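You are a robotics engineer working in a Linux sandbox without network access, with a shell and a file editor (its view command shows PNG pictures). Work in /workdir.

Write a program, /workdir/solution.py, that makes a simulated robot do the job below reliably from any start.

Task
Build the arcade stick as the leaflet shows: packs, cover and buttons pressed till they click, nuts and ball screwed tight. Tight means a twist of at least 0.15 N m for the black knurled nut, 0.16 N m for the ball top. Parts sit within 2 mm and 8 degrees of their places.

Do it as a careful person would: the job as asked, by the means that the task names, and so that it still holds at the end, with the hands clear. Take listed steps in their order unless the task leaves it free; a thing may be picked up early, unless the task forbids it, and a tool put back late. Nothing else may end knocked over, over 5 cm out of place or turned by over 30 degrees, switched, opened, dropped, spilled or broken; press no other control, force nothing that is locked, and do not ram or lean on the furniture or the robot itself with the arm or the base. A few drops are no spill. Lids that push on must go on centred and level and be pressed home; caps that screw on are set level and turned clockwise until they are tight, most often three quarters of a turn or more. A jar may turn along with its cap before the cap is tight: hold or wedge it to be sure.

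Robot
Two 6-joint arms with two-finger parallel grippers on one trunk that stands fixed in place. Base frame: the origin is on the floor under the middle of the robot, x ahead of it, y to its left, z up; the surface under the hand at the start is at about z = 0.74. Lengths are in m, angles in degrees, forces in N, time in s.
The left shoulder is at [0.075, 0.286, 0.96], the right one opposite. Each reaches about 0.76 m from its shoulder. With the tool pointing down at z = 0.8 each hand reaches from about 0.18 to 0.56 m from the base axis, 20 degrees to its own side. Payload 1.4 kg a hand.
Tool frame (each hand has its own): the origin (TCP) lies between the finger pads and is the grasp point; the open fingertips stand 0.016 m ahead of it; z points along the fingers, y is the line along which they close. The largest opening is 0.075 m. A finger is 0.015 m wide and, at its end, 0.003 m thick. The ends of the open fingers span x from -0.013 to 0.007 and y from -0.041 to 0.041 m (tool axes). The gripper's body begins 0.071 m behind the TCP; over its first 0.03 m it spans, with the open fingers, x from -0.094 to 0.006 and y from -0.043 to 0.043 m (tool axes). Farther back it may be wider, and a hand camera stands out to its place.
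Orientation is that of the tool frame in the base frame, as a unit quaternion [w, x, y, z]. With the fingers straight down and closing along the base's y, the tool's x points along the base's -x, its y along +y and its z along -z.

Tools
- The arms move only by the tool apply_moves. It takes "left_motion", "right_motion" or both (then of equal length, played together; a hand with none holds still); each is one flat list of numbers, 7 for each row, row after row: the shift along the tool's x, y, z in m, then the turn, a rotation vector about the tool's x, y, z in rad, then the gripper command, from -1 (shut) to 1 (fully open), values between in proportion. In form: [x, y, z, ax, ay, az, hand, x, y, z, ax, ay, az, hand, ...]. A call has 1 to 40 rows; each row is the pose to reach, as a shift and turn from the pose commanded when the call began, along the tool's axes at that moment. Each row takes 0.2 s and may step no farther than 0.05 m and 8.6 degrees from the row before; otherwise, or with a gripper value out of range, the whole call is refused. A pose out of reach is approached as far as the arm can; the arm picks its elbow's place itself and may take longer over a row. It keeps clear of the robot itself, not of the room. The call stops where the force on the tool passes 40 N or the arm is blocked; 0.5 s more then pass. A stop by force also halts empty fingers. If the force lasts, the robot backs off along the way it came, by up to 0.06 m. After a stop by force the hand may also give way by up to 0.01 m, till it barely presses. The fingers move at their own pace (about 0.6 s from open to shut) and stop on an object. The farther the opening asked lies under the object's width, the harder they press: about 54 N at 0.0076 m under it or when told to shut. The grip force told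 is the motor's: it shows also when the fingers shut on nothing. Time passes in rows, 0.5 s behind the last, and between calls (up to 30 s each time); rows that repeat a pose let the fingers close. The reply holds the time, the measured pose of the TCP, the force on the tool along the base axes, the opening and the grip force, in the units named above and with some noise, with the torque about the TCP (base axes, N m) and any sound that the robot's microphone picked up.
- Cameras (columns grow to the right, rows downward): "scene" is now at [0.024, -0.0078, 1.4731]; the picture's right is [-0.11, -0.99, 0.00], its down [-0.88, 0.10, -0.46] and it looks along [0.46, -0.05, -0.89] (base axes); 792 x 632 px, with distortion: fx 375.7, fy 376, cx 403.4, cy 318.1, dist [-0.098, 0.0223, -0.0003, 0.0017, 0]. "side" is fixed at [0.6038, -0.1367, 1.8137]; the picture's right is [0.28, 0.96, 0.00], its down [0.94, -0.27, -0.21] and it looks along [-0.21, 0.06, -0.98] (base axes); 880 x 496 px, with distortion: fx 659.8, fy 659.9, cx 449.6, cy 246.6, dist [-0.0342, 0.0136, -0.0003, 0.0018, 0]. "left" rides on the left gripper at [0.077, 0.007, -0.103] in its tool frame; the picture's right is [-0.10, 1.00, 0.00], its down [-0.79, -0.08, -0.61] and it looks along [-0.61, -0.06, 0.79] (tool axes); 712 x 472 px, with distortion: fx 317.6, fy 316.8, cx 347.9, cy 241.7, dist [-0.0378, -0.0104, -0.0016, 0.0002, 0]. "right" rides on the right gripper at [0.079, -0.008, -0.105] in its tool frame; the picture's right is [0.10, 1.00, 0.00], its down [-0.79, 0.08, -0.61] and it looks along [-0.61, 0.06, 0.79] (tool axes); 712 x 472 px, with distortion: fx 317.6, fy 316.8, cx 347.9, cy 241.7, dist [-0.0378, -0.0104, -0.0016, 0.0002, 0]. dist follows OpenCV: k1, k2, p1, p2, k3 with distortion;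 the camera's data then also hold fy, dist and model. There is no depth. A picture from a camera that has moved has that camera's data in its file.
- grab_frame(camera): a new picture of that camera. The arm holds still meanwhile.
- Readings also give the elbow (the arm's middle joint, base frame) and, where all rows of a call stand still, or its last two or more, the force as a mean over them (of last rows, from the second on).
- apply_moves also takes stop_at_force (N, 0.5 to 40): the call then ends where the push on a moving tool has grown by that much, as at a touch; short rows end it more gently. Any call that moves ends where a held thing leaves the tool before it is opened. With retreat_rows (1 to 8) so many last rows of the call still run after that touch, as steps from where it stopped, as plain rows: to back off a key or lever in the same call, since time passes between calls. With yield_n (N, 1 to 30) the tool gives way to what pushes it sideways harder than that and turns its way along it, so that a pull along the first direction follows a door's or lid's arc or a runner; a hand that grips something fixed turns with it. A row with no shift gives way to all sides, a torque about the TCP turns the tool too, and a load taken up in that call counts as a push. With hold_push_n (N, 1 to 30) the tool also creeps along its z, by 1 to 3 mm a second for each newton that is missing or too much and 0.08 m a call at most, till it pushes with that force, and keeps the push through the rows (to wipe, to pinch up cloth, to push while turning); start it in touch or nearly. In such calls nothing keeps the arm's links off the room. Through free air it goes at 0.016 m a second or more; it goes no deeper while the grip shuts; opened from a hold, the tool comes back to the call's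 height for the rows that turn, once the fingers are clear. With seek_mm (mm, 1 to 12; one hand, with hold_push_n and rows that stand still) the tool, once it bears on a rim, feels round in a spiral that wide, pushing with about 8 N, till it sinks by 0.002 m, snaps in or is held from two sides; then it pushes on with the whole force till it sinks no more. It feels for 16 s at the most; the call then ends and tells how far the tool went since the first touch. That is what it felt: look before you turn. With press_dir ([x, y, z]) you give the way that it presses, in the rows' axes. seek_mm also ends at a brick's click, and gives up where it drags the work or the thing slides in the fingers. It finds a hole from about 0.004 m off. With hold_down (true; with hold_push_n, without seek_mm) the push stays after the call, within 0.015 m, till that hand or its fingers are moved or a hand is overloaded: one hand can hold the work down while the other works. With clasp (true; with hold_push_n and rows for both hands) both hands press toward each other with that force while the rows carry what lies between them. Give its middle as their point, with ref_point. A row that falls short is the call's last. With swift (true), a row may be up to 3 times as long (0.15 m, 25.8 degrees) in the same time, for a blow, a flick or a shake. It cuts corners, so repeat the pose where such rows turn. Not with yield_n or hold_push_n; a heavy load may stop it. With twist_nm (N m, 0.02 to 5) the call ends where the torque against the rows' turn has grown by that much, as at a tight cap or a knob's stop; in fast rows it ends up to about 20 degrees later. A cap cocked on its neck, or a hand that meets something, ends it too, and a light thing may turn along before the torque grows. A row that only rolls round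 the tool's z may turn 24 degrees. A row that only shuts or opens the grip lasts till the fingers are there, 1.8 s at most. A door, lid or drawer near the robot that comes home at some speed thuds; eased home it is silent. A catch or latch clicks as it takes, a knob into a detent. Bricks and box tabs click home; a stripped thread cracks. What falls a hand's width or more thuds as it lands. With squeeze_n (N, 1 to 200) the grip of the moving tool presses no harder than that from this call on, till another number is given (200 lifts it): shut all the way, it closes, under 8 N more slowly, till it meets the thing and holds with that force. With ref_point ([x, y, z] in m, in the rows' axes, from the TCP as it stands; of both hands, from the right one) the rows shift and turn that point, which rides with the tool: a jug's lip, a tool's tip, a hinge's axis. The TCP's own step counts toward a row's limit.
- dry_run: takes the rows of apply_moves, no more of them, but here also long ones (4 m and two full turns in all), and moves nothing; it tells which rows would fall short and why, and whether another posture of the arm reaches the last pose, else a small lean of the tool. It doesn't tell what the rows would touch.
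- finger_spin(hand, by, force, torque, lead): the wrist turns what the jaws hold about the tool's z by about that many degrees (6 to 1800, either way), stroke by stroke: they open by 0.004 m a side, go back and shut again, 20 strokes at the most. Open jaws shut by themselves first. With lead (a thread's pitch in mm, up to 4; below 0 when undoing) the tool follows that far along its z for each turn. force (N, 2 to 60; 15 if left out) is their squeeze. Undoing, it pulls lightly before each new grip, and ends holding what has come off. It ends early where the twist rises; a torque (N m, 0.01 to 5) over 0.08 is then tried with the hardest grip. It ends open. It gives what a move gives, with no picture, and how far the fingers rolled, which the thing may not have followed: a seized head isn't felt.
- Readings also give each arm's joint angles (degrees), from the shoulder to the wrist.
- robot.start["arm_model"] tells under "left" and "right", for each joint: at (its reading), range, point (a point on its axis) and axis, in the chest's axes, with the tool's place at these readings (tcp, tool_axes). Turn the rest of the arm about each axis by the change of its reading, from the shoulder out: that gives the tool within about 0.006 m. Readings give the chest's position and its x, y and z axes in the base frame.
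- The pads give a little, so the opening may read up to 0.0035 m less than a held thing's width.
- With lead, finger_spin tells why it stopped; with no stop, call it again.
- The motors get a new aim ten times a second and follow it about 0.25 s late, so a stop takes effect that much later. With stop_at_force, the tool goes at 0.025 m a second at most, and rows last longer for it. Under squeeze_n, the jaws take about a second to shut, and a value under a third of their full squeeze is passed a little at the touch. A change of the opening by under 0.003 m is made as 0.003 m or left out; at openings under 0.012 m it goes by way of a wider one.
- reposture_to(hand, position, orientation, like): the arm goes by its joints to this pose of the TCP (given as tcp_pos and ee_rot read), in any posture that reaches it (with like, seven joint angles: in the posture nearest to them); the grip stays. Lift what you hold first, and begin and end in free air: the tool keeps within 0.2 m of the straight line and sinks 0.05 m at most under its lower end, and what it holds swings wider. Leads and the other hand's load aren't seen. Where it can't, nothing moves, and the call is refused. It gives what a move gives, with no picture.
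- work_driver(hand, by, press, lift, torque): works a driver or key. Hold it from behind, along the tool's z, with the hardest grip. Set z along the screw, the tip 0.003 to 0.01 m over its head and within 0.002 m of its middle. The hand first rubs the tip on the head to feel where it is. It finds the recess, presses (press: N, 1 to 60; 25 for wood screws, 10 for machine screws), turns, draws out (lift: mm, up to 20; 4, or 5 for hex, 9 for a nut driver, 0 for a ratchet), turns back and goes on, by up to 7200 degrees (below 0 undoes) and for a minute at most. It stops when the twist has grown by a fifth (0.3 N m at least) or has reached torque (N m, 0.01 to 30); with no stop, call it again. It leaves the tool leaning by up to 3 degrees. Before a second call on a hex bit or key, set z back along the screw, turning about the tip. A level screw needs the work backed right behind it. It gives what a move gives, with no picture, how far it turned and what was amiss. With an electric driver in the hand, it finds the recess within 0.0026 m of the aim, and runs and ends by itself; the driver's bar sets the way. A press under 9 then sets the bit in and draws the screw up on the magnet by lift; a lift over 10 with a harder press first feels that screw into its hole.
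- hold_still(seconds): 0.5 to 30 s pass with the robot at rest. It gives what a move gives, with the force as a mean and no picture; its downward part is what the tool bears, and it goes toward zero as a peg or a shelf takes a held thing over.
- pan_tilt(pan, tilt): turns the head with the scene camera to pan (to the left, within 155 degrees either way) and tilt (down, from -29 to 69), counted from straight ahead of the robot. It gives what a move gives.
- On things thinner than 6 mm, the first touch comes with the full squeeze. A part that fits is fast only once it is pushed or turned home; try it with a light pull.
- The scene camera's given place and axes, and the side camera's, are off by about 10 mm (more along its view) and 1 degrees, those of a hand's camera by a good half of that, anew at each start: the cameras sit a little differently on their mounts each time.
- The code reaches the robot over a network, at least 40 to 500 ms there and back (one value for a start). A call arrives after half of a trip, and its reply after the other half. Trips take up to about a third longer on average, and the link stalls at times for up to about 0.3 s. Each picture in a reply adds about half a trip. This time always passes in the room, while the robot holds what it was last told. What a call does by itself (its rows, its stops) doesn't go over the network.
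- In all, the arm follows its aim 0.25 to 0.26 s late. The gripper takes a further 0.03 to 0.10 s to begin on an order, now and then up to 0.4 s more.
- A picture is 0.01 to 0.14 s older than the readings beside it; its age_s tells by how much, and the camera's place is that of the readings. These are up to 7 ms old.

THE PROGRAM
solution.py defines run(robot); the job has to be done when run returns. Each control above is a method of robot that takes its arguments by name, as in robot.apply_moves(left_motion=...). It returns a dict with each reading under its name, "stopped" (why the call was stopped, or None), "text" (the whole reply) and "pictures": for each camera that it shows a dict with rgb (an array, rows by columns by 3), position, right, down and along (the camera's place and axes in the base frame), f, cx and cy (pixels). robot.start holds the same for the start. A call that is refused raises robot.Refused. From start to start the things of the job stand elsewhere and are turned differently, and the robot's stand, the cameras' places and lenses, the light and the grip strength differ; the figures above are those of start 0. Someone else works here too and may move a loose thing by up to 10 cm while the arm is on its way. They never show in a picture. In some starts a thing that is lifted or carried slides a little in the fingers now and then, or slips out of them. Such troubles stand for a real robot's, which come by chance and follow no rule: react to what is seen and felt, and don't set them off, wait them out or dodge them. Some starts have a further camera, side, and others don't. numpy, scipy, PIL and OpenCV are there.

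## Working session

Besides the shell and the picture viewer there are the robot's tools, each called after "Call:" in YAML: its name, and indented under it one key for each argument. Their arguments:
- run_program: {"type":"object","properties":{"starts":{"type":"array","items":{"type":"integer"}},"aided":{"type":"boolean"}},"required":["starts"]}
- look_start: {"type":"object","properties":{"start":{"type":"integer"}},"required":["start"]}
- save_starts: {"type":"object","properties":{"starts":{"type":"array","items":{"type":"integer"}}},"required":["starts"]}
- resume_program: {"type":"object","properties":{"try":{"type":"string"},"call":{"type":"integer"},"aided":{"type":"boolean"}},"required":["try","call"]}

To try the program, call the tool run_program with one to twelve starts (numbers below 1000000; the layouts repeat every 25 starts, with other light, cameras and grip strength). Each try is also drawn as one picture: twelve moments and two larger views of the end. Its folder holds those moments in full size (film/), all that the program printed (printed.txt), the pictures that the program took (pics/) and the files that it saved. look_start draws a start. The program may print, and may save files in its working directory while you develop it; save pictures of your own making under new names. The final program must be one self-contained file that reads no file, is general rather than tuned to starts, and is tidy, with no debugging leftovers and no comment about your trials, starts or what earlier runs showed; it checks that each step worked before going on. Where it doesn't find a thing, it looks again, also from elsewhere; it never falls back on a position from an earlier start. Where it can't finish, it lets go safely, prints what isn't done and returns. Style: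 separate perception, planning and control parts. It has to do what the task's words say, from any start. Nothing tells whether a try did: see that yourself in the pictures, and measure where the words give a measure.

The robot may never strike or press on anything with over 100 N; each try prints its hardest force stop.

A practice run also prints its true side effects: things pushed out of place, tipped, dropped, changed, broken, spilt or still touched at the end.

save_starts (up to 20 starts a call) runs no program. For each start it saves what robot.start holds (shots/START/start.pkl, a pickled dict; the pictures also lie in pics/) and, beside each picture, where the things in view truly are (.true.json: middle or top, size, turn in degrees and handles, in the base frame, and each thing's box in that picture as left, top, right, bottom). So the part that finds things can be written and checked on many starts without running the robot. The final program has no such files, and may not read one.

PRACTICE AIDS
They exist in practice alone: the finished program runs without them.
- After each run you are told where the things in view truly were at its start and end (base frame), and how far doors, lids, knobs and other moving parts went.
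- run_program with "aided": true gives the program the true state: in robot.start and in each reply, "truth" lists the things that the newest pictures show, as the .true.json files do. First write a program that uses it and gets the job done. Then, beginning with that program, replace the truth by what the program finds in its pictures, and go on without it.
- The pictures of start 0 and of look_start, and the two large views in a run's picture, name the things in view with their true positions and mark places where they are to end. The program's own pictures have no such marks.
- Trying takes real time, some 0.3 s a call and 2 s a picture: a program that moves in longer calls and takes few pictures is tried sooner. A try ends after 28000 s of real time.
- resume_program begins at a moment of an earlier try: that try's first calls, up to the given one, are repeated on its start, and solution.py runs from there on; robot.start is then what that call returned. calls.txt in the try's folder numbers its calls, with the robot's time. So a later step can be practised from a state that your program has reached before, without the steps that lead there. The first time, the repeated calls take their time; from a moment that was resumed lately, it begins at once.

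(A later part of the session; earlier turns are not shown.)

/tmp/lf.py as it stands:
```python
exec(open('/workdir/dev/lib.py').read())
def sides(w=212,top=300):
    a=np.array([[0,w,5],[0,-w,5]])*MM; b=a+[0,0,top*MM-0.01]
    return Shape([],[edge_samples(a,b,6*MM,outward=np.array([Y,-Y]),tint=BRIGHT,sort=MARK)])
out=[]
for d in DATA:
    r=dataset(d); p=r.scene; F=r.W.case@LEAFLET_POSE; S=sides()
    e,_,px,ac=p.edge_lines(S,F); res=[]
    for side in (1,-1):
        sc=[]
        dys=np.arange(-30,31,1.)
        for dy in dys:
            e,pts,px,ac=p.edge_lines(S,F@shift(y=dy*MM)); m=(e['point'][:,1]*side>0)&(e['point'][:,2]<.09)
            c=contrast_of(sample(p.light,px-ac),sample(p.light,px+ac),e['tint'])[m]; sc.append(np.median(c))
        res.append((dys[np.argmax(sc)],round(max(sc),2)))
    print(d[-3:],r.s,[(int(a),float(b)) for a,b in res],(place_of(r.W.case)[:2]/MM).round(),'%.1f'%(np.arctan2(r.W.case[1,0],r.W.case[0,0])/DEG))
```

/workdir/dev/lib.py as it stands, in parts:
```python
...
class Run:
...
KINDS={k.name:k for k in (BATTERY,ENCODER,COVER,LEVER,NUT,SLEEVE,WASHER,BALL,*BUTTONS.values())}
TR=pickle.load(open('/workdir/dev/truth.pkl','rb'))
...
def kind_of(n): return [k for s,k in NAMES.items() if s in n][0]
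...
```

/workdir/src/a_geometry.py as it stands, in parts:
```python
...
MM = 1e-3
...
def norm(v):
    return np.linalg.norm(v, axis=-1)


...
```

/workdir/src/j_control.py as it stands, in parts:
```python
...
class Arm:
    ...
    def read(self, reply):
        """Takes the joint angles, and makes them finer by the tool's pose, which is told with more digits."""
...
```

```bash
cd /workdir; grep -n -A1 -B1 reposture runs/014_start351/calls.txt | cut -c1-120 | head -12; for s in 353 354 358 352; do echo == $s; grep -E "stroke|screw|MISHAP|done" runs/014_start$s/say.txt | awk '/screw/{p=1} /done/{p=0} p' | sed 's/  */ /g; s/stroke lag//' | cut -c1-150 | head -48; done
```

```text
1:1 1.1 s reposture_to
2-2 2.4 s apply_moves
3:3 3.1 s reposture_to
4-4 5.2 s apply_moves
--
51-51 79.4 s apply_moves
52:52 80.2 s reposture_to
53-53 82.9 s apply_moves
--
161-161 373.4 s apply_moves
162:162 374.4 s reposture_to
163-163 377.8 s apply_moves
== 353
289 524s screw right sweep 140.0 lean 30
294 536s  [ 0.15 0.58 -0.23 -0.26 1.06 0.35] work 0.87 [0.06, 0.0, 0.04] [-5.5, -5.9, -0.1] 0.0203 [-2.61 0.21 0.56]
295 542s  [ 0.2 2.07 -2.53 1.68 0.67 0.41] work 5.86 [0.03, -0.01, 0.04] [-6.1, -5.4, -0.7] 0.0203 [-0.91 0.5 3.25]
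296 553s  [ 0.41 0.71 -0.22 2.02 0.46 0.2 ] work 1.34 [0.13, -0.07, 0.09] [-4.7, -5.4, -2.0] 0.017 [6.82 3.56 2.46]
297 560s  [0.18 0.45 0.36 0.06 0.55 0.59] work -0.04 [0.05, 0.0, 0.07] [-5.0, -5.1, -0.5] 0.004 [0.41 1.27 1.96]
298 566s  [ 0.21 1.17 -1.11 1.11 0.65 0.68] work 2.96 [0.03, -0.03, 0.05] [-5.3, -5.0, 0.5] 0.004 [0.3 1.17 1.74]
299 573s  [ 0.12 0.57 -0.03 0.28 0.67 0.71] work 0.71 [0.01, 0.04, 0.06] [-4.9, -5.1, 0.2] 0.004 [-0.49 1.66 1.19]
300 579s  [ 0.16 1.03 -0.75 0.96 0.53 0.91] work 2.32 [-0.05, 0.09, -0.01] [3.4, 2.7, 1.3] 0.004 [0.61 1.47 2.31]
301 586s  [ 0.17 0.75 -0.52 0.6 1.04 0.46] work 1.63 [0.02, 0.02, 0.06] [-4.3, -5.9, -0.3] 0.004 [-1. 2.07 0.33]
302 592s  [ 0.2 0.38 0.57 -0.04 0.52 0.83] work -0.38 [0.1, -0.01, 0.07] [-4.9, -5.3, -0.3] 0.004 [0.71 1.08 2.36]
303 599s  [ 0.21 0.65 -0.05 0.45 0.48 0.79] work 0.86 [0.05, -0.03, 0.08] [-6.7, -5.2, 1.2] 0.004 [0.92 0.98 2.04]
304 605s  [ 0.29 0.4 -0.12 0.61 1.08 0.7 ] work 0.81 [0.04, 0.02, 0.11] [0.6, 0.9, -1.5] 0.0043 [ 0.18 1.64 -0.96]
305 611s  [ 0.23 1.02 -0.77 0.88 0.58 0.88] work 2.34 [0.0, 0.07, 0.06] [0.1, -1.4, -0.2] 0.004 [0.53 0.79 2.03]
306 618s  [ 0.24 1.1 -0.94 1.06 0.66 1.09] work 2.73 [0.05, 0.01, 0.09] [-5.2, -6.1, 0.4] 0.004 [0.52 0.89 1.94]
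308 625s  [ 0.28 0.16 0.75 -0.16 0.93 0.62] work -0.86 [-0.06, 0.03, 0.06] [-4.2, -4.3, -0.1] 0.004 [0.3 1.39 0.83]
310 632s  [ 0.27 1.24 -1.37 1.34 0.83 0.72] work 3.48 [-0.03, 0.06, 0.02] [1.7, 1.4, -0.3] 0.004 [0.3 1.09 1.06]
312 639s  [ 0.14 0.77 -0.49 0.73 0.88 0.69] work 1.64 [-0.03, 0.15, 0.03] [3.2, 3.5, 0.8] 0.004 [-0.41 2.25 0.78]
314 646s  [ 0.21 1.22 -0.93 0.94 0.36 0.69] work 2.68 [-0.01, 0.04, -0.01] [-4.5, -5.2, -0.3] 0.004 [0.92 0.59 3.19]
316 652s  [ 0.13 0.85 -1. 1.12 0.76 0.68] work 2.55 [0.0, 0.02, 0.05] [-5.6, -4.8, -0.7] 0.004 [-0.5 1.83 -0.72]
348 724s screw right sweep 230.0 lean 8
352 738s  [ 0.03 -1.12 0.49 0.44 -0.74 0.28] work 0.19 [0.03, -0.35, 0.07] [3.0, 3.4, -0.3] 0.0205 [-0.07 -1.24 -0.89]
353 747s  [-0.1 -1.16 0.39 0.68 -0.74 0.43] work 0.21 [-0.01, -0.07, 0.06] [2.7, 2.3, -0.4] 0.0203 [-0.16 -0.76 -1.4 ]
354 756s  [-0.02 -1.43 0.68 0.27 -0.98 0.56] work 0.29 [0.01, -0.31, 0.05] [0.8, 0.8, -0.4] 0.0208 [-0.04 -2.34 -2.36]
355 765s  [ 0. -0.99 0.01 1.11 -0.62 0.22] work 0.13 [-0.26, 0.13, -0.02] [4.1, 4.1, -0.2] 0.0208 [ 0.52 -0.96 -1.61]
356 774s  [-0.03 -1.27 0.59 0.29 -0.88 0.29] work 0.22 [-0.06, -0.43, 0.07] [4.1, 3.0, -0.1] 0.0203 [-0.06 -2.04 -1.46]
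357 784s  [-0.17 -0.96 0.1 0.98 -0.88 0.37] work 0.16 [-0.19, 0.14, 0.06] [3.5, 2.3, -0.3] 0.0205 [-0.08 -0.49 -1.15]
358 793s  [ 0.13 -1.6 1.15 0.07 -0.46 0.38] work 0.32 [0.0, -0.2, 0.08] [-0.4, -0.2, -1.0] 0.0205 [ 0.96 -1.31 -1.51]
359 802s  [-0.07 -1.32 0.71 0.18 -0.67 0.27] work 0.23 [0.07, -0.36, 0.11] [0.5, 0.4, -0.2] 0.0205 [-0.64 -1.24 -1.25]
361 812s  [ 0.02 -1.13 0.38 1.09 -1.04 2.6 ] work 0.61 [-0.08, 0.03, 0.46] [5.3, 3.3, 0.1] 0.0208 [ 0.78 -1.67 -1.31]
363 822s  [-0.08 -1.14 0.5 0.7 -1.15 2.96] work 0.68 [-0.04, -0.15, 0.47] [-1.5, -0.9, -0.5] 0.0205 [-0.63 -1.97 -0.87]
365 831s  [ 0.1 -1.24 0.68 0.7 -1.01 3.09] work 0.73 [-0.06, -0.09, 0.38] [4.4, 2.3, 0.3] 0.0205 [ 0.49 -2.35 -0.85]
452 1023s screw right sweep 155.0 lean 15
456 1036s  [0.1 0.24 0.03 0.28 1.28 0.45] work 0.17 [0.07, -0.04, 0.04] [3.7, 2.5, 0.8] 0.0335 [-1.28 2.63 -0.62]
457 1043s  [ 0.11 1.06 -1.11 1.11 0.78 0.8 ] work 1.06 [-0.12, 0.18, 0.06] [-3.6, -3.7, 0.3] 0.033 [-0.75 1.88 0.67]
458 1051s  [ 0.15 0.69 -0.47 0.64 0.35 0.59] work 0.57 [0.23, -0.14, 0.08] [-5.7, -5.3, -1.8] 0.0333 [0.27 0.63 0.35]
459 1058s  [ 0.11 0.72 -0.7 0.79 0.32 0.39] work 0.67 [0.11, -0.02, 0.05] [-6.6, -5.4, -0.3] 0.0335 [ 0.06 0.8 -0.46]
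460 1065s  [ 0.2 0.85 -0.37 0.65 0.53 0.79] work 0.60 [-0.01, 0.0, 0.08] [1.9, 0.6, 0.7] 0.0338 [0.66 1.02 2.13]
461 1073s  [ 0.21 0.79 -0.82 1.09 0.91 0.67] work 0.83 [0.01, -0.01, 0.05] [2.4, 1.6, 0.4] 0.0338 [ 0.07 1.9 -0.32]
462 1080s  [ 0.11 1.05 -1.18 1.15 0.44 0.58] work 1.05 [0.11, -0.04, 0.07] [-6.4, -5.1, -1.0] 0.0335 [-0.13 1.1 0.23]
463 1088s  [ 0.09 0.68 -0.27 0.53 0.37 0.57] work 0.45 [0.07, 0.05, 0.07] [-5.1, -5.2, -0.2] 0.033 [0.17 1.3 1.12]
464 1095s  [ 0.09 0.53 -0.07 0.48 0.44 0.39] work 0.28 [0.09, -0.05, 0.07] [1.8, 1.0, 0.5] 0.033 [0.38 1.8 0.73]
465 1102s  [ 0.05 2.05 -2.83 2.2 0.19 0.4 ] work 2.17 [-0.11, 0.13, 0.06] [-3.5, -4.0, 0.2] 0.0335 [-0.28 0.79 1.45]
466 1110s  [ 0.22 -0.14 1.24 -0.44 0.63 0.38] work -0.61 [0.17, -0.05, 0.04] [0.4, -0.4, 0.5] 0.0338 [0.78 1.33 0.8 ]
468 1118s  [ 0.14 1.13 -1.67 1.56 0.59 0.7 ] work 1.37 [-0.07, 0.14, 0.07] [-2.6, -3.1, 0.4] 0.0338 [-0.34 1.09 -1.24]
470 1125s  [ 0.18 0.89 -1.48 1.53 0.85 0.37] work 1.16 [0.08, 0.03, 0.05] [0.8, -1.9, -0.4] 0.0335 [-0.29 1.8 -2.42]
472 1133s  [-0.12 1.14 -1.17 1.08 0.63 1.85] work 1.29 [0.07, -0.04, 0.28] [-4.9, -4.7, -0.2] 0.0335 [-2.42 2.35 1.07]
474 1140s  [ 0.01 1.41 -1.74 1.56 0.72 1.59] work 1.64 [0.07, -0.01, 0.18] [-4.7, -4.6, 0.3] 0.0335 [-1.63 1.97 0.84]
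476 1148s  [-0.11 1.16 -1.37 1.27 0.75 1.75] work 1.40 [0.08, 0.0, 0.24] [-5.7, -4.7, -0.7] 0.0335 [-2.51 2.65 0.37]
== 354
166 355s screw left sweep 140.0 lean 23
170 368s  [ 0.11 1.2 3.33 0.38 0.17 -0.13] work -2.87 [0.03, 0.0, 0.03] [-6.3, 2.7, 4.5] 0.0 [13.98 -8.14 24.16]
171 374s  [-0.17 -0.45 4.08 0.69 0.89 -0.24] work -4.53 [-0.06, 0.02, 0.08] [-3.6, -0.4, -0.1] 0.0042 [ 12.32 -11.67 12.45]
172 381s  [ 0.03 -0.34 4.15 0.33 0.07 -0.44] work -4.54 [-0.06, -0.06, 0.12] [-5.5, 2.3, 0.2] 0.0042 [13.69 -7.52 13.28]
173 388s  [-0.27 0.19 3.42 1.19 0.58 -0.37] work -3.37 [0.04, 0.07, 0.06] [-1.3, -1.3, -0.1] 0.0042 [ 12.96 -12.1 15.14]
174 394s  [-0.25 -0.51 4.77 0.61 0.81 -0.15] work -5.32 [0.09, -0.04, 0.07] [-4.4, 0.5, -0.1] 0.0042 [ 13.89 -13.28 15.19]
175 401s  [-0.21 0.35 2.07 1.68 0.68 -0.26] work -1.78 [-0.05, -0.01, 0.11] [-5.8, 1.5, -0.4] 0.0042 [ 10.79 -10.45 10.35]
176 408s  [-0.24 0.35 3.6 1.4 0.69 -0.15] work -3.50 [-0.02, -0.05, 0.13] [-5.3, 1.1, 2.4] 0.0042 [ 14.64 -13.25 17.68]
177 414s  [-0.13 0.34 2.83 1.43 0.71 -0.24] work -2.65 [-0.04, 0.04, 0.1] [-5.6, 1.5, 0.3] 0.0042 [ 12.75 -10.92 13.81]
178 421s  [-0.21 0.97 1.63 2. 0.97 -0.25] work -0.94 [-0.06, -0.07, 0.08] [-5.6, 1.4, -1.0] 0.0042 [ 11.09 -11.61 14.1 ]
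179 428s  [-0.34 -0.04 3.36 1.16 0.56 -0.15] work -3.48 [-0.06, 0.0, 0.07] [-5.0, 2.7, -0.1] 0.0042 [ 12.05 -12.24 12.71]
180 435s  [-0.23 1.12 1.17 2.5 0.61 -0.51] work -0.24 [0.01, 0.08, 0.09] [-2.7, -0.6, 0.6] 0.0042 [ 11.89 -11.18 13.29]
181 442s  [-0.34 -1.2 6.01 -0.28 0.46 -0.15] work -7.15 [-0.04, -0.05, 0.07] [-5.6, 1.2, 1.3] 0.0042 [ 13.58 -12.83 14.28]
182 448s  [-0.3 -0.24 3.53 0.92 0.42 -0.36] work -3.75 [0.02, 0.03, 0.12] [-6.2, 1.9, 0.5] 0.0042 [ 11.67 -11.13 11.51]
184 455s  [-0.29 0.19 2.55 1.43 0.5 -0.27] work -2.42 [-0.06, -0.01, 0.12] [-5.4, 1.9, 0.4] 0.0042 [ 11.08 -10.84 11.02]
186 462s  [-0.14 0.84 1.94 2.04 0.86 -0.27] work -1.34 [-0.07, 0.09, 0.04] [-1.9, 0.4, -0.1] 0.0042 [ 12.57 -11.43 14.45]
188 469s  [-0.23 0.03 2.85 1.29 0.69 -0.4 ] work -2.83 [-0.06, -0.02, 0.1] [-5.7, 2.2, 0.1] 0.0042 [ 11.18 -10.94 11.03]
190 476s  [-0.14 0.39 2.32 1.51 0.91 -0.04] work -2.11 [-0.05, 0.04, 0.09] [-5.3, 1.8, 1.4] 0.0042 [ 11.21 -10.71 11.9 ]
192 483s  [-0.25 0.24 3.08 1.4 0.69 -0.11] work -3.00 [0.08, 0.06, 0.0] [0.3, -1.4, 1.0] 0.0042 [ 12.75 -12.18 14.16]
344 810s screw left sweep 230.0 lean 8
348 824s  [ 0.24 -1.47 1.5 -0.56 0.64 -0.13] work 0.28 [-0.04, 0.05, 0.04] [2.5, -2.4, 0.2] 0.0203 [0.58 1.38 0.71]
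349 834s  [ 0.42 -1.56 1.26 -0.04 0.19 0.18] work 0.21 [0.02, 0.08, -0.02] [0.7, 0.0, 0.8] 0.0208 [ 2.59 2.17 -0.63]
350 843s  [ 0.45 -1.61 1.62 -0.42 0.2 -0.08] work 0.30 [-0.07, 0.09, 0.03] [2.7, -2.6, -0.4] 0.0205 [2.85 2.36 0.59]
351 852s  [ 0.42 -1.74 1.78 -0.52 0.49 -0.09] work 0.33 [0.02, 0.04, 0.06] [4.7, -3.1, -0.4] 0.0205 [2.16 1.48 0.1 ]
352 861s  [ 0.37 -1.83 1.88 -0.64 0.08 -0.38] work 0.39 [0.03, -0.05, 0.02] [1.8, -1.8, -0.1] 0.0208 [ 2.48 2.38 -0.05]
353 870s  [ 0.44 -1.8 1.62 -0.33 0.4 -0.19] work 0.33 [0.05, 0.16, -0.01] [3.3, -3.4, 0.1] 0.0204 [ 2.27 1.99 -1. ]
354 879s  [ 0.39 -1.46 1.31 -0.07 0.29 0.1 ] work 0.22 [-0.31, 0.01, 0.0] [4.8, -2.3, 0.2] 0.0208 [2.49 1.56 0.34]
355 888s  [ 0.33 -1.94 1.78 -0.52 0.14 -0.23] work 0.36 [-0.3, -0.31, 0.04] [4.6, -3.1, -0.9] 0.0205 [ 2. 2.11 -1.34]
357 898s  [ 0.44 -1.89 2.08 -0.68 0.32 -1.75] work 0.66 [-0.11, -0.16, 0.35] [1.9, -2.7, -0.4] 0.0204 [2.47 2.82 0.27]
359 908s  [ 0.43 -1.56 1.45 -0.05 1.18 -1.67] work 0.57 [-0.12, 0.05, 0.25] [2.0, -2.2, 0.4] 0.0203 [ 0.77 0.74 -0.14]
361 917s MISHAP the left arm was stopped: stopped in row 38 (left hand): the held thing left the tool; the commanded pose is now the measured one
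420 1076s MISHAP the shaft sleeve did not go in
471 1205s MISHAP the shaft sleeve did not go in
526 1369s MISHAP the shaft sleeve did not go in
599 1538s screw left sweep 185.0 lean 15
604 1552s  [ 0.54 0.62 -0.04 4.73 -1.97 0.03] work 0.52 [-0.13, -0.27, 0.12] [-3.3, 4.8, -0.6] 0.0331 [22.63 -3.54 3.1 ]
605 1562s  [-0.26 0.8 -1.13 0.63 -0.31 -0.34] work 0.82 [0.01, 0.05, 0.04] [-0.6, -0.2, -1.5] 0.0 [-1.78 0.4 -1.63]
606 1572s  [-0.19 0.94 -0.92 0.71 -0.38 -0.17] work 0.74 [-0.04, -0.01, 0.09] [-5.7, 4.2, -0.9] 0.0 [-0.02 0.13 0.45]
607 1582s  [-0.24 0.94 -0.92 0.73 -0.31 -0.42] work 0.78 [-0.01, -0.04, 0.03] [-6.1, 3.6, -1.1] 0.0 [-0.51 -0.33 0.45]
608 1591s  [-0.21 1.23 -1.6 1.31 -0.37 -0.42] work 1.21 [0.02, 0.0, -0.01] [-1.9, 1.0, -0.2] 0.0 [-0.03 -0.04 -0.09]
609 1601s  [-0.01 0.88 -0.89 0.52 -0.37 -0.13] work 0.69 [-0.07, -0.07, 0.03] [-6.0, 4.5, -0.9] 0.0 [0.26 1.81 0.12]
610 1611s  [-0.22 1.31 -1.53 1.04 -0.29 -0.31] work 1.16 [-0.03, -0.05, 0.05] [-5.8, 3.4, -0.2] 0.0 [-0.8 0.04 0.85]
611 1621s  [ 0.1 0.83 -1.11 0.76 -0.23 -0.25] work 0.82 [-0.01, -0.04, 0.02] [-3.0, 1.3, 0.3] 0.0 [ 0.57 2.29 -1.26]
612 1632s  [-0.19 0.95 -1.12 1. -0.42 -0.18] work 0.86 [-0.01, 0.02, 0.05] [-6.0, 4.0, -0.8] 0.0 [ 0.38 -0.06 -0.38]
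613 1641s  [-0.33 1.09 -1.22 0.95 -0.42 -0.29] work 0.96 [0.0, 0.01, 0.06] [-1.6, 0.3, -1.4] 0.0 [-0.7 -0.72 0.34]
615 1651s  [-0.19 1.39 -1.93 1.45 -0.21 -0.41] work 1.41 [-0.01, -0.06, 0.02] [-4.7, 3.5, -1.6] 0.0 [-0.6 -0.06 -0.17]
617 1662s  [-0.23 1.02 -0.75 0.59 -0.29 -0.43] work 0.72 [-0.02, -0.02, 0.02] [-7.2, 3.9, -0.8] 0.0 [-0.33 -0.45 1.82]
619 1672s  [-0.23 1.1 -1.28 0.89 -0.21 -0.12] work 0.95 [0.03, -0.09, 0.01] [-7.4, 4.1, -1.3] 0.0 [-0.82 -0.33 0.25]
== 358
235 502s screw left sweep 85.0 lean 30
239 512s  [-0.17 0.42 -0.44 0.64 -1.13 -0.91] work 1.17 [-0.01, -0.08, 0.09] [-6.6, 3.2, 0.0] 0.0207 [ 0.9 1.03 -1.38]
240 518s  [-0.26 1.11 -1.34 1.82 -0.28 -0.5 ] work 2.77 [-0.16, 0.21, 0.09] [-6.1, 3.0, 0.3] 0.0205 [ 2.25 -2.01 1.16]
241 524s  [-0.24 1.61 -1.54 2.02 -0.45 -0.61] work 3.40 [-0.04, 0.04, 0.04] [-1.3, 0.5, 1.1] 0.0205 [ 3.55 -2.04 5.1 ]
242 529s  [-0.23 1.48 -1.13 1.84 -0.43 -0.7 ] work 2.80 [-0.03, 0.13, 0.06] [-0.8, -0.7, 0.3] 0.0205 [ 4.03 -2.34 5.88]
243 534s  [-0.21 0.8 -0.74 1.31 -0.51 -0.59] work 1.79 [0.02, -0.1, 0.08] [-6.9, 3.3, 0.0] 0.0207 [ 2.44 -0.9 0.8 ]
244 540s  [-0.27 1.43 -1.66 2.14 -0.59 -0.52] work 3.46 [0.03, -0.03, 0.1] [-6.3, 2.0, -0.8] 0.0207 [ 3.34 -1.71 2.73]
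245 545s  [-0.24 1.85 -2.76 2.84 -0.53 -1.08] work 5.32 [-0.03, 0.14, 0.09] [-6.6, 1.8, -0.1] 0.0207 [ 2.35 -1.41 1.55]
246 550s  [-0.22 1.79 -2.45 2.53 -0.57 -1.02] work 4.82 [0.01, 0.08, 0.08] [-6.9, 3.2, 0.1] 0.0205 [ 2.44 -1.11 2.35]
247 556s  [-0.23 1.85 -2.24 2.44 -0.27 -0.71] work 4.51 [0.0, 0.01, 0.08] [-7.2, 1.9, 0.1] 0.0202 [ 2.75 -2.13 4.12]
248 562s  [-0.28 1.62 -2.09 2.31 -0.51 -0.82] work 4.20 [-0.13, 0.0, 0.09] [-6.7, 2.9, 0.8] 0.0205 [ 2.36 -1.81 2.45]
249 568s  [-0.19 1.58 -1.89 1.97 -0.6 -0.6 ] work 3.83 [0.04, -0.06, 0.08] [-6.8, 1.9, 0.1] 0.0207 [ 2.55 -0.44 2.78]
250 574s  [-0.23 1.25 -2.27 2.31 -0.52 -0.91] work 4.21 [-0.12, -0.14, 0.08] [-7.6, 2.8, -0.6] 0.0207 [ 1.14 -0.58 -2.07]
251 580s  [-0.19 1.28 -1.27 1.51 -0.35 -0.71] work 2.79 [-0.18, -0.2, 0.08] [-7.5, 2.3, -0.1] 0.0207 [ 2.05 -1.03 2.89]
252 585s  [-0.19 1.72 -1.94 2.12 -0.34 -0.81] work 4.02 [-0.25, -0.04, 0.08] [-6.4, 3.5, 0.2] 0.0205 [ 2.65 -1.44 4.14]
253 591s  [-0.18 1.25 -1.55 1.44 -0.42 -0.59] work 3.11 [0.09, 0.03, 0.09] [-6.6, 2.3, 0.3] 0.0205 [ 0.95 -0.12 0.96]
254 596s  [-0.16 1.32 -1.36 1.39 -0.44 -0.42] work 2.87 [-0.15, -0.36, 0.02] [-7.7, 2.9, -0.1] 0.0205 [ 1.86 -0.15 2.62]
255 602s  [-0.19 1.45 -2.03 1.86 -0.6 -0.92] work 3.98 [0.19, 0.2, 0.08] [3.7, -1.8, 0.6] 0.0207 [1.13 0.1 0.64]
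256 606s  [-0.23 1.49 -1.36 1.81 -0.69 -0.92] work 3.15 [-0.1, 0.17, 0.1] [-5.1, 2.0, -0.2] 0.0207 [ 3.34 -1.24 4.53]
257 612s  [-0.23 1.35 -2.44 2.35 -0.51 -0.84] work 4.48 [-0.22, -0.14, 0.06] [-8.5, 3.5, -0.2] 0.0207 [ 0.94 -0.47 -1.96]
258 618s  [-0.23 1.25 -1.79 1.68 -0.61 -0.67] work 3.47 [-0.13, -0.28, 0.0] [-8.7, 3.7, 0.1] 0.0205 [ 0.94 -0.11 -0.15]
259 624s  [-0.21 1.22 -1.68 1.76 -0.46 -0.6 ] work 3.30 [0.08, 0.1, 0.04] [-1.4, 0.5, -0.1] 0.0205 [ 1.47 -0.62 0.31]
261 630s  [-0.22 1.18 -0.39 1.27 -0.6 -0.77] work 1.62 [-0.21, -0.12, 0.1] [-6.4, 3.9, -0.3] 0.0205 [ 4.24 -1.77 6.3 ]
263 636s  [-0.28 1.66 -2.47 2.6 -0.59 -0.99] work 4.78 [0.04, 0.35, 0.08] [-1.1, -0.6, 0.4] 0.0207 [ 2.15 -1.5 1.05]
265 642s  [-0.19 1.08 -1.37 1.39 -0.58 -0.53] work 2.76 [-0.11, -0.27, 0.11] [-7.6, 3.8, -0.5] 0.0207 [1.34 0.19 0.15]
267 648s  [-0.28 1.53 -2.32 2.2 -0.89 -1.5 ] work 4.57 [0.09, -0.28, 0.16] [-1.0, -0.7, 0.5] 0.0207 [ 1. -0.27 0.03]
269 654s  [-0.34 1.55 -1.86 2.54 -1.2 -2.83] work 4.31 [-0.06, -0.12, 0.48] [-7.2, 2.3, 0.3] 0.0207 [ 3.08 -1.87 2.9 ]
271 660s  [-0.29 1.96 -2.36 2.22 -1.52 -3.16] work 5.24 [-0.04, -0.04, 0.5] [-7.5, 2.2, -0.6] 0.0207 [1.46 0.32 3.68]
273 665s  [-0.32 1.49 -1.65 2.52 -1.16 -3.07] work 4.05 [0.13, 0.06, 0.54] [1.5, -1.9, -0.5] 0.0207 [ 3.48 -2.17 3.47]
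275 672s  [-0.42 1.82 -2.93 3.32 -1.3 -3.28] work 6.05 [0.1, 0.07, 0.52] [1.2, -1.5, -0.1] 0.0207 [ 1.99 -2.13 0.4 ]
298 711s screw left sweep 200.0 lean 15
302 725s  [-0.06 0.42 -0.58 0.58 -0.66 -0.33] work 0.52 [0.03, -0.02, 0.06] [-2.5, 1.9, 1.4] 0.0205 [ 0.52 1.17 -1.64]
303 733s  [-0.22 1.06 -0.98 0.69 -0.17 -0.69] work 0.98 [0.23, 0.11, 0.01] [-0.2, -0.4, -0.3] 0.0205 [-0.86 -0.34 1.24]
304 741s  [-0.24 0.87 -0.59 0.47 -0.22 -0.7 ] work 0.71 [0.06, -0.1, 0.07] [-0.3, -0.1, 0.5] 0.0207 [-0.66 -0.54 1.34]
305 749s  [-0.27 0.76 -0.5 0.16 -0.24 -0.53] work 0.58 [0.0, -0.28, 0.06] [-7.2, 4.2, -0.6] 0.0205 [-1.64 -0.04 0.77]
306 758s  [-0.27 0.15 0.61 -0.55 -0.26 -0.2 ] work -0.28 [-0.27, -0.39, 0.06] [-7.8, 4.4, 0.6] 0.0205 [-1.26 -0.34 0.47]
307 767s  [-0.33 0.58 -0.97 0.79 -0.43 -0.61] work 0.84 [0.19, -0.05, 0.04] [-3.1, 1.0, 0.0] 0.0207 [-1.44 -0.1 -2.84]
308 776s  [-0.23 0.36 0.04 -0.19 -0.24 -0.32] work 0.12 [-0.05, -0.42, 0.06] [-7.9, 4.4, -0.3] 0.0205 [-1.45 0.16 -0.21]
309 785s  [-0.24 0.78 -0.69 0.36 -0.35 -0.63] work 0.71 [-0.1, -0.34, 0.02] [-6.9, 4.0, 1.2] 0.0202 [-1.25 0.36 0.17]
310 794s  [-0.27 1.03 -1.05 0.57 -0.22 -0.6 ] work 0.98 [0.09, -0.01, 0.06] [-7.2, 4.8, -1.1] 0.0207 [-1.65 -0.14 0.75]
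312 803s  [-0.31 1.1 -1.38 0.85 -0.43 -0.62] work 1.20 [0.13, 0.02, 0.05] [-6.3, 3.3, 0.0] 0.0207 [-1.54 0.17 -0.15]
314 812s  [-0.01 1.18 -1.37 1.07 -0. -2.12] work 1.50 [0.01, 0.06, 0.3] [-7.2, 4.1, -0.2] 0.0207 [-0.66 1.41 0.57]
316 821s  [-0.06 1.23 -1.47 1.39 -0.03 -2.39] work 1.65 [0.03, 0.03, 0.32] [-0.8, 0.6, 0.8] 0.0207 [-0.18 0.63 0.54]
318 830s  [-0.04 0.63 -0.38 0.51 -0.04 -2.4 ] work 0.84 [-0.09, -0.16, 0.37] [-6.8, 5.1, 0.0] 0.0207 [-0.46 1.12 0.19]
611 1502s screw left sweep 135.0 lean 38
615 1514s  [-0.31 0.65 -0.52 0.93 -1.12 -0.06] work 1.93 [0.01, -0.32, 0.07] [-7.4, 2.1, 0.1] 0.0337 [ 1.88 -0.72 0.03]
616 1522s  [-0.47 0.82 -1.19 1.38 -0.35 -0.68] work 3.58 [-0.07, -0.15, 0.09] [-8.5, 1.8, 0.9] 0.0332 [-0.56 -2.62 -1.35]
617 1530s  [-0.29 1.44 -1.46 1.61 0.12 -0.7 ] work 4.71 [0.01, 0.1, 0.06] [-7.0, 2.4, -0.3] 0.0334 [ 0.54 -2.66 3.6 ]
== 352
395 783s screw left sweep 230.0 lean 8
399 798s  [ 0.24 -1.1 0.25 0.8 0.19 -0.1 ] work 0.14 [-0.12, -0.01, 0.08] [2.9, -0.8, -0.7] 0.0208 [ 0.16 1.97 -1.38]
400 807s  [ 0.01 -1.38 0.45 0.6 0.33 -0.54] work 0.26 [-0.13, -0.11, 0.01] [1.3, 0.0, 0.0] 0.0205 [-1.32 -0.4 -2.89]
401 816s  [ 0.15 -1.3 0.37 0.71 0.23 -0.36] work 0.22 [-0.02, -0.02, 0.04] [-0.4, -0.4, 0.6] 0.0205 [-0.64 0.93 -2.55]
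402 826s  [ 0.18 -1.3 0.46 0.71 0.42 -0.13] work 0.19 [-0.04, 0.08, 0.02] [7.3, -1.4, 0.0] 0.0208 [-0.12 0.35 -2.22]
403 835s  [ 0.01 -1.37 0.44 0.57 0.31 -0.21] work 0.20 [-0.11, -0.36, 0.08] [-2.7, 0.9, -0.7] 0.0205 [-1.21 -0.5 -2.78]
404 844s  [ 0.15 -1.22 0.23 0.85 0.24 -0.52] work 0.22 [-0.09, -0.13, 0.07] [5.4, 1.1, -0.8] 0.0205 [-0.65 0.94 -2.44]
405 853s  [ 0.06 -1.6 0.75 0.39 0.32 -0.51] work 0.31 [-0.15, -0.28, 0.03] [0.3, 0.3, -0.7] 0.0208 [-1.02 0.02 -3.32]
406 862s  [-0.02 -1.5 0.58 0.63 0.15 -0.45] work 0.27 [-0.01, -0.07, 0.04] [6.4, -1.6, 0.7] 0.0205 [-0.64 -0.29 -3.17]
408 872s  [ 0.03 -1.47 0.76 0.59 0.4 -2.56] work 0.67 [-0.1, -0.2, 0.48] [-2.5, -0.7, 0.4] 0.0205 [-1.29 0.08 -2.23]
410 882s  [ 0.28 -1.13 0.33 0.78 0.63 -1.36] work 0.38 [-0.02, 0.02, 0.21] [-0.2, 0.0, 0.4] 0.0205 [-0.86 1.16 -1.44]
412 892s  [ 0.08 -0.96 0.08 1.17 0.74 -1.56] work 0.37 [0.02, 0.34, 0.17] [6.8, -1.7, 0.4] 0.0208 [-0.67 -0.88 -1.19]
483 1055s screw left sweep 230.0 lean 8
487 1069s  [-0.01 -0.98 0.51 0.42 -0.24 -0.35] work 0.16 [-0.06, -0.03, 0.05] [1.1, -0.9, -1.7] 0.0203 [-0.08 0.93 0.65]
488 1078s  [ 0.03 -1.15 0.57 0.42 0.14 -0.69] work 0.24 [-0.23, -0.09, 0.07] [1.7, 0.4, -0.6] 0.0208 [-0.95 -0.47 -0.4 ]
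489 1088s  [ 0.06 -1.19 0.52 0.64 -0.3 -0.51] work 0.21 [-0.23, -0.12, 0.04] [3.6, -0.1, -0.2] 0.0208 [ 0.13 0.74 -0.66]
490 1097s  [ 0.26 -1.3 0.54 0.59 -0.08 -0.48] work 0.20 [-0.05, -0.04, 0.09] [-0.3, 1.0, 0.1] 0.0205 [-0.06 1.59 -1.4 ]
491 1106s  [ 0.1 -1.13 0.52 0.44 0.04 -0.49] work 0.19 [-0.02, -0.06, 0.02] [1.2, -0.9, 0.1] 0.0208 [-0.75 0.24 -0.42]
492 1115s  [ 0.21 -0.99 0.32 0.88 -0.04 -0.62] work 0.20 [-0.02, 0.28, 0.07] [3.9, -1.2, 0.3] 0.0208 [ 0.32 0.98 -0.22]
493 1125s  [ 0.01 -0.88 0.17 0.75 0.02 -0.53] work 0.17 [-0.12, -0.18, 0.05] [1.1, 0.7, -0.5] 0.0203 [-1.15 -0.17 -0.16]
494 1134s  [ 0.07 -0.98 0.23 0.72 -0. -0.22] work 0.12 [-0.12, -0.02, 0.04] [2.7, -0.2, 0.5] 0.0205 [-0.85 0.14 -0.55]
496 1144s  [ 0.13 -1.03 0.39 0.76 -0.22 -0.75] work 0.23 [-0.07, 0.06, 0.04] [3.9, -0.5, 0.0] 0.0208 [ 0.11 1.06 -0.14]
498 1153s  [ 0.17 -0.95 0.51 0.89 0.45 -2.43] work 0.54 [0.04, 0.19, 0.35] [5.0, -1.8, 0.2] 0.0208 [-0.13 -0.25 0.56]
500 1163s  [ 0.05 -1.2 0.62 0.79 0.42 -2.81] work 0.63 [-0.08, -0.03, 0.4] [4.1, -1.6, -0.7] 0.0208 [-0.83 -0.68 -0.62]
573 1321s screw left sweep 235.0 lean 0
577 1336s  [-0.01 -0.96 0.22 -0.42 0.27 -0.54] work 0.41 [0.06, 0.16, 0.04] [4.7, -2.2, 1.9] 0.0335 [-0.22 0.52 -0.46]
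578 1345s  [-0.2 -0.92 -0.2 -0.13 0.03 -0.7 ] work 0.26 [-0.01, 0.07, 0.06] [-0.1, -0.4, 0.0] 0.0338 [-1.61 -0.7 -2.18]
579 1354s  [-0.26 -1.05 0.12 -0.52 0.67 -0.71] work 0.43 [0.03, 0.13, 0.05] [3.8, -1.1, -0.2] 0.0338 [-2. -1.61 -1.94]
580 1364s  [-0.41 -1.25 0.37 -0.75 0.52 -0.9 ] work 0.62 [-0.18, -0.2, 0.06] [0.9, -1.8, -0.9] 0.0335 [-1.97 -1.74 -2.04]
581 1374s  [-0.28 -1.48 0.75 -1.03 0.12 -0.91] work 0.82 [-0.16, -0.13, 0.07] [1.6, -0.7, 1.6] 0.033 [-1.36 -1.11 -2.16]
582 1383s  [-0.21 -1.08 0.33 -0.76 0.62 -0.65] work 0.51 [0.01, 0.03, 0.09] [4.0, -1.6, 0.0] 0.033 [-1.84 -1.5 -1.29]
583 1392s  [-0.31 -1.18 0.38 -0.87 1.06 -0.75] work 0.58 [-0.09, 0.04, 0.05] [0.8, -1.6, 0.0] 0.0335 [-2.43 -2.22 -1.85]
584 1402s  [-0.44 -1.2 0.38 -0.85 0.59 -0.87] work 0.60 [-0.14, -0.22, 0.03] [-1.2, -0.8, 0.7] 0.0338 [-2.26 -1.85 -1.65]
586 1412s  [-0.39 -1.42 0.69 -1. 0.53 -1.9 ] work 0.96 [0.02, -0.05, 0.27] [0.1, -0.9, 2.7] 0.033 [-2.66 -2.54 -2.31]
588 1420s MISHAP the left arm was stopped: stopped in row 29 (left hand): the held thing left the tool; the commanded pose is now the measured one
590 1423s screw left sweep 235.0 lean 0
595 1436s MISHAP the left arm was stopped: stopped in row 13 (left hand): the held thing left the tool; the commanded pose is now the measured one
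597 1440s screw left sweep 235.0 lean 0
602 1453s MISHAP the left arm was stopped: stopped in row 14 (left hand): the held thing left the tool; the commanded pose is now the measured one
604 1456s screw left sweep 235.0 lean 0
609 1470s MISHAP the left arm was stopped: stopped in row 13 (left hand): the held thing left the tool; the commanded pose is now the measured one
646 1554s MISHAP the white button has slid in the fingers
666 1598s MISHAP no hand can take the white button
683 1636s MISHAP the white button has slid in the fingers
757 1797s MISHAP no hand can take the white button
```

```bash
cd /workdir; cat > dev/t_moved.py <<'E'
exec(open('/workdir/dev/lib.py').read())
for d in sorted(glob.glob('/workdir/runs/'+sys.argv[1]+'*')):
    r=Run(d); s=int(d.split('start')[-1])%25; T0=TR[s]; seen=set(); out=[]
    grips=[l['call'] for l in r.L if l['tag']=='say' and l['text'].startswith('take')]
    taken={}
    for l in r.L:
        if l['tag']=='say' and l['text'].startswith('at grasp'): taken.setdefault(last,l['call'])
        if l['tag']=='say' and l['text'].startswith('take'): last=[k for k in KINDS.values() if k.name in l['text']][0]
        if l['tag']=='truth':
            for t in l['truth']:
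                try: k=kind_of(t['name'])
                except IndexError: continue
                if k in taken: continue
                dd=min(norm(np.array(t['centre'])-u['centre']) for u in T0 if kind_of(u['name']) is k)
                if dd>.006 and k not in seen: seen.add(k); out.append('%d %s %.0fmm'%(l['call'],k.name,dd/MM))
    print(d[-3:],out)
E
python3 dev/t_moved.py 014; python3 /tmp/lf.py | awk '{print $1,$2,$3,$4,$5,$6,$7,$8}' | column -c 200
```

```text
350 []
351 []
352 ['378 blue button 48mm']
353 []
354 []
355 ['691 green button 51mm']
356 ['36 battery pack 46mm']
357 ['293 green button 301mm']
358 ['88 knurled nut 62mm']
359 []
360 []
361 ['388 orange button 54mm']bash: column: command not found
```

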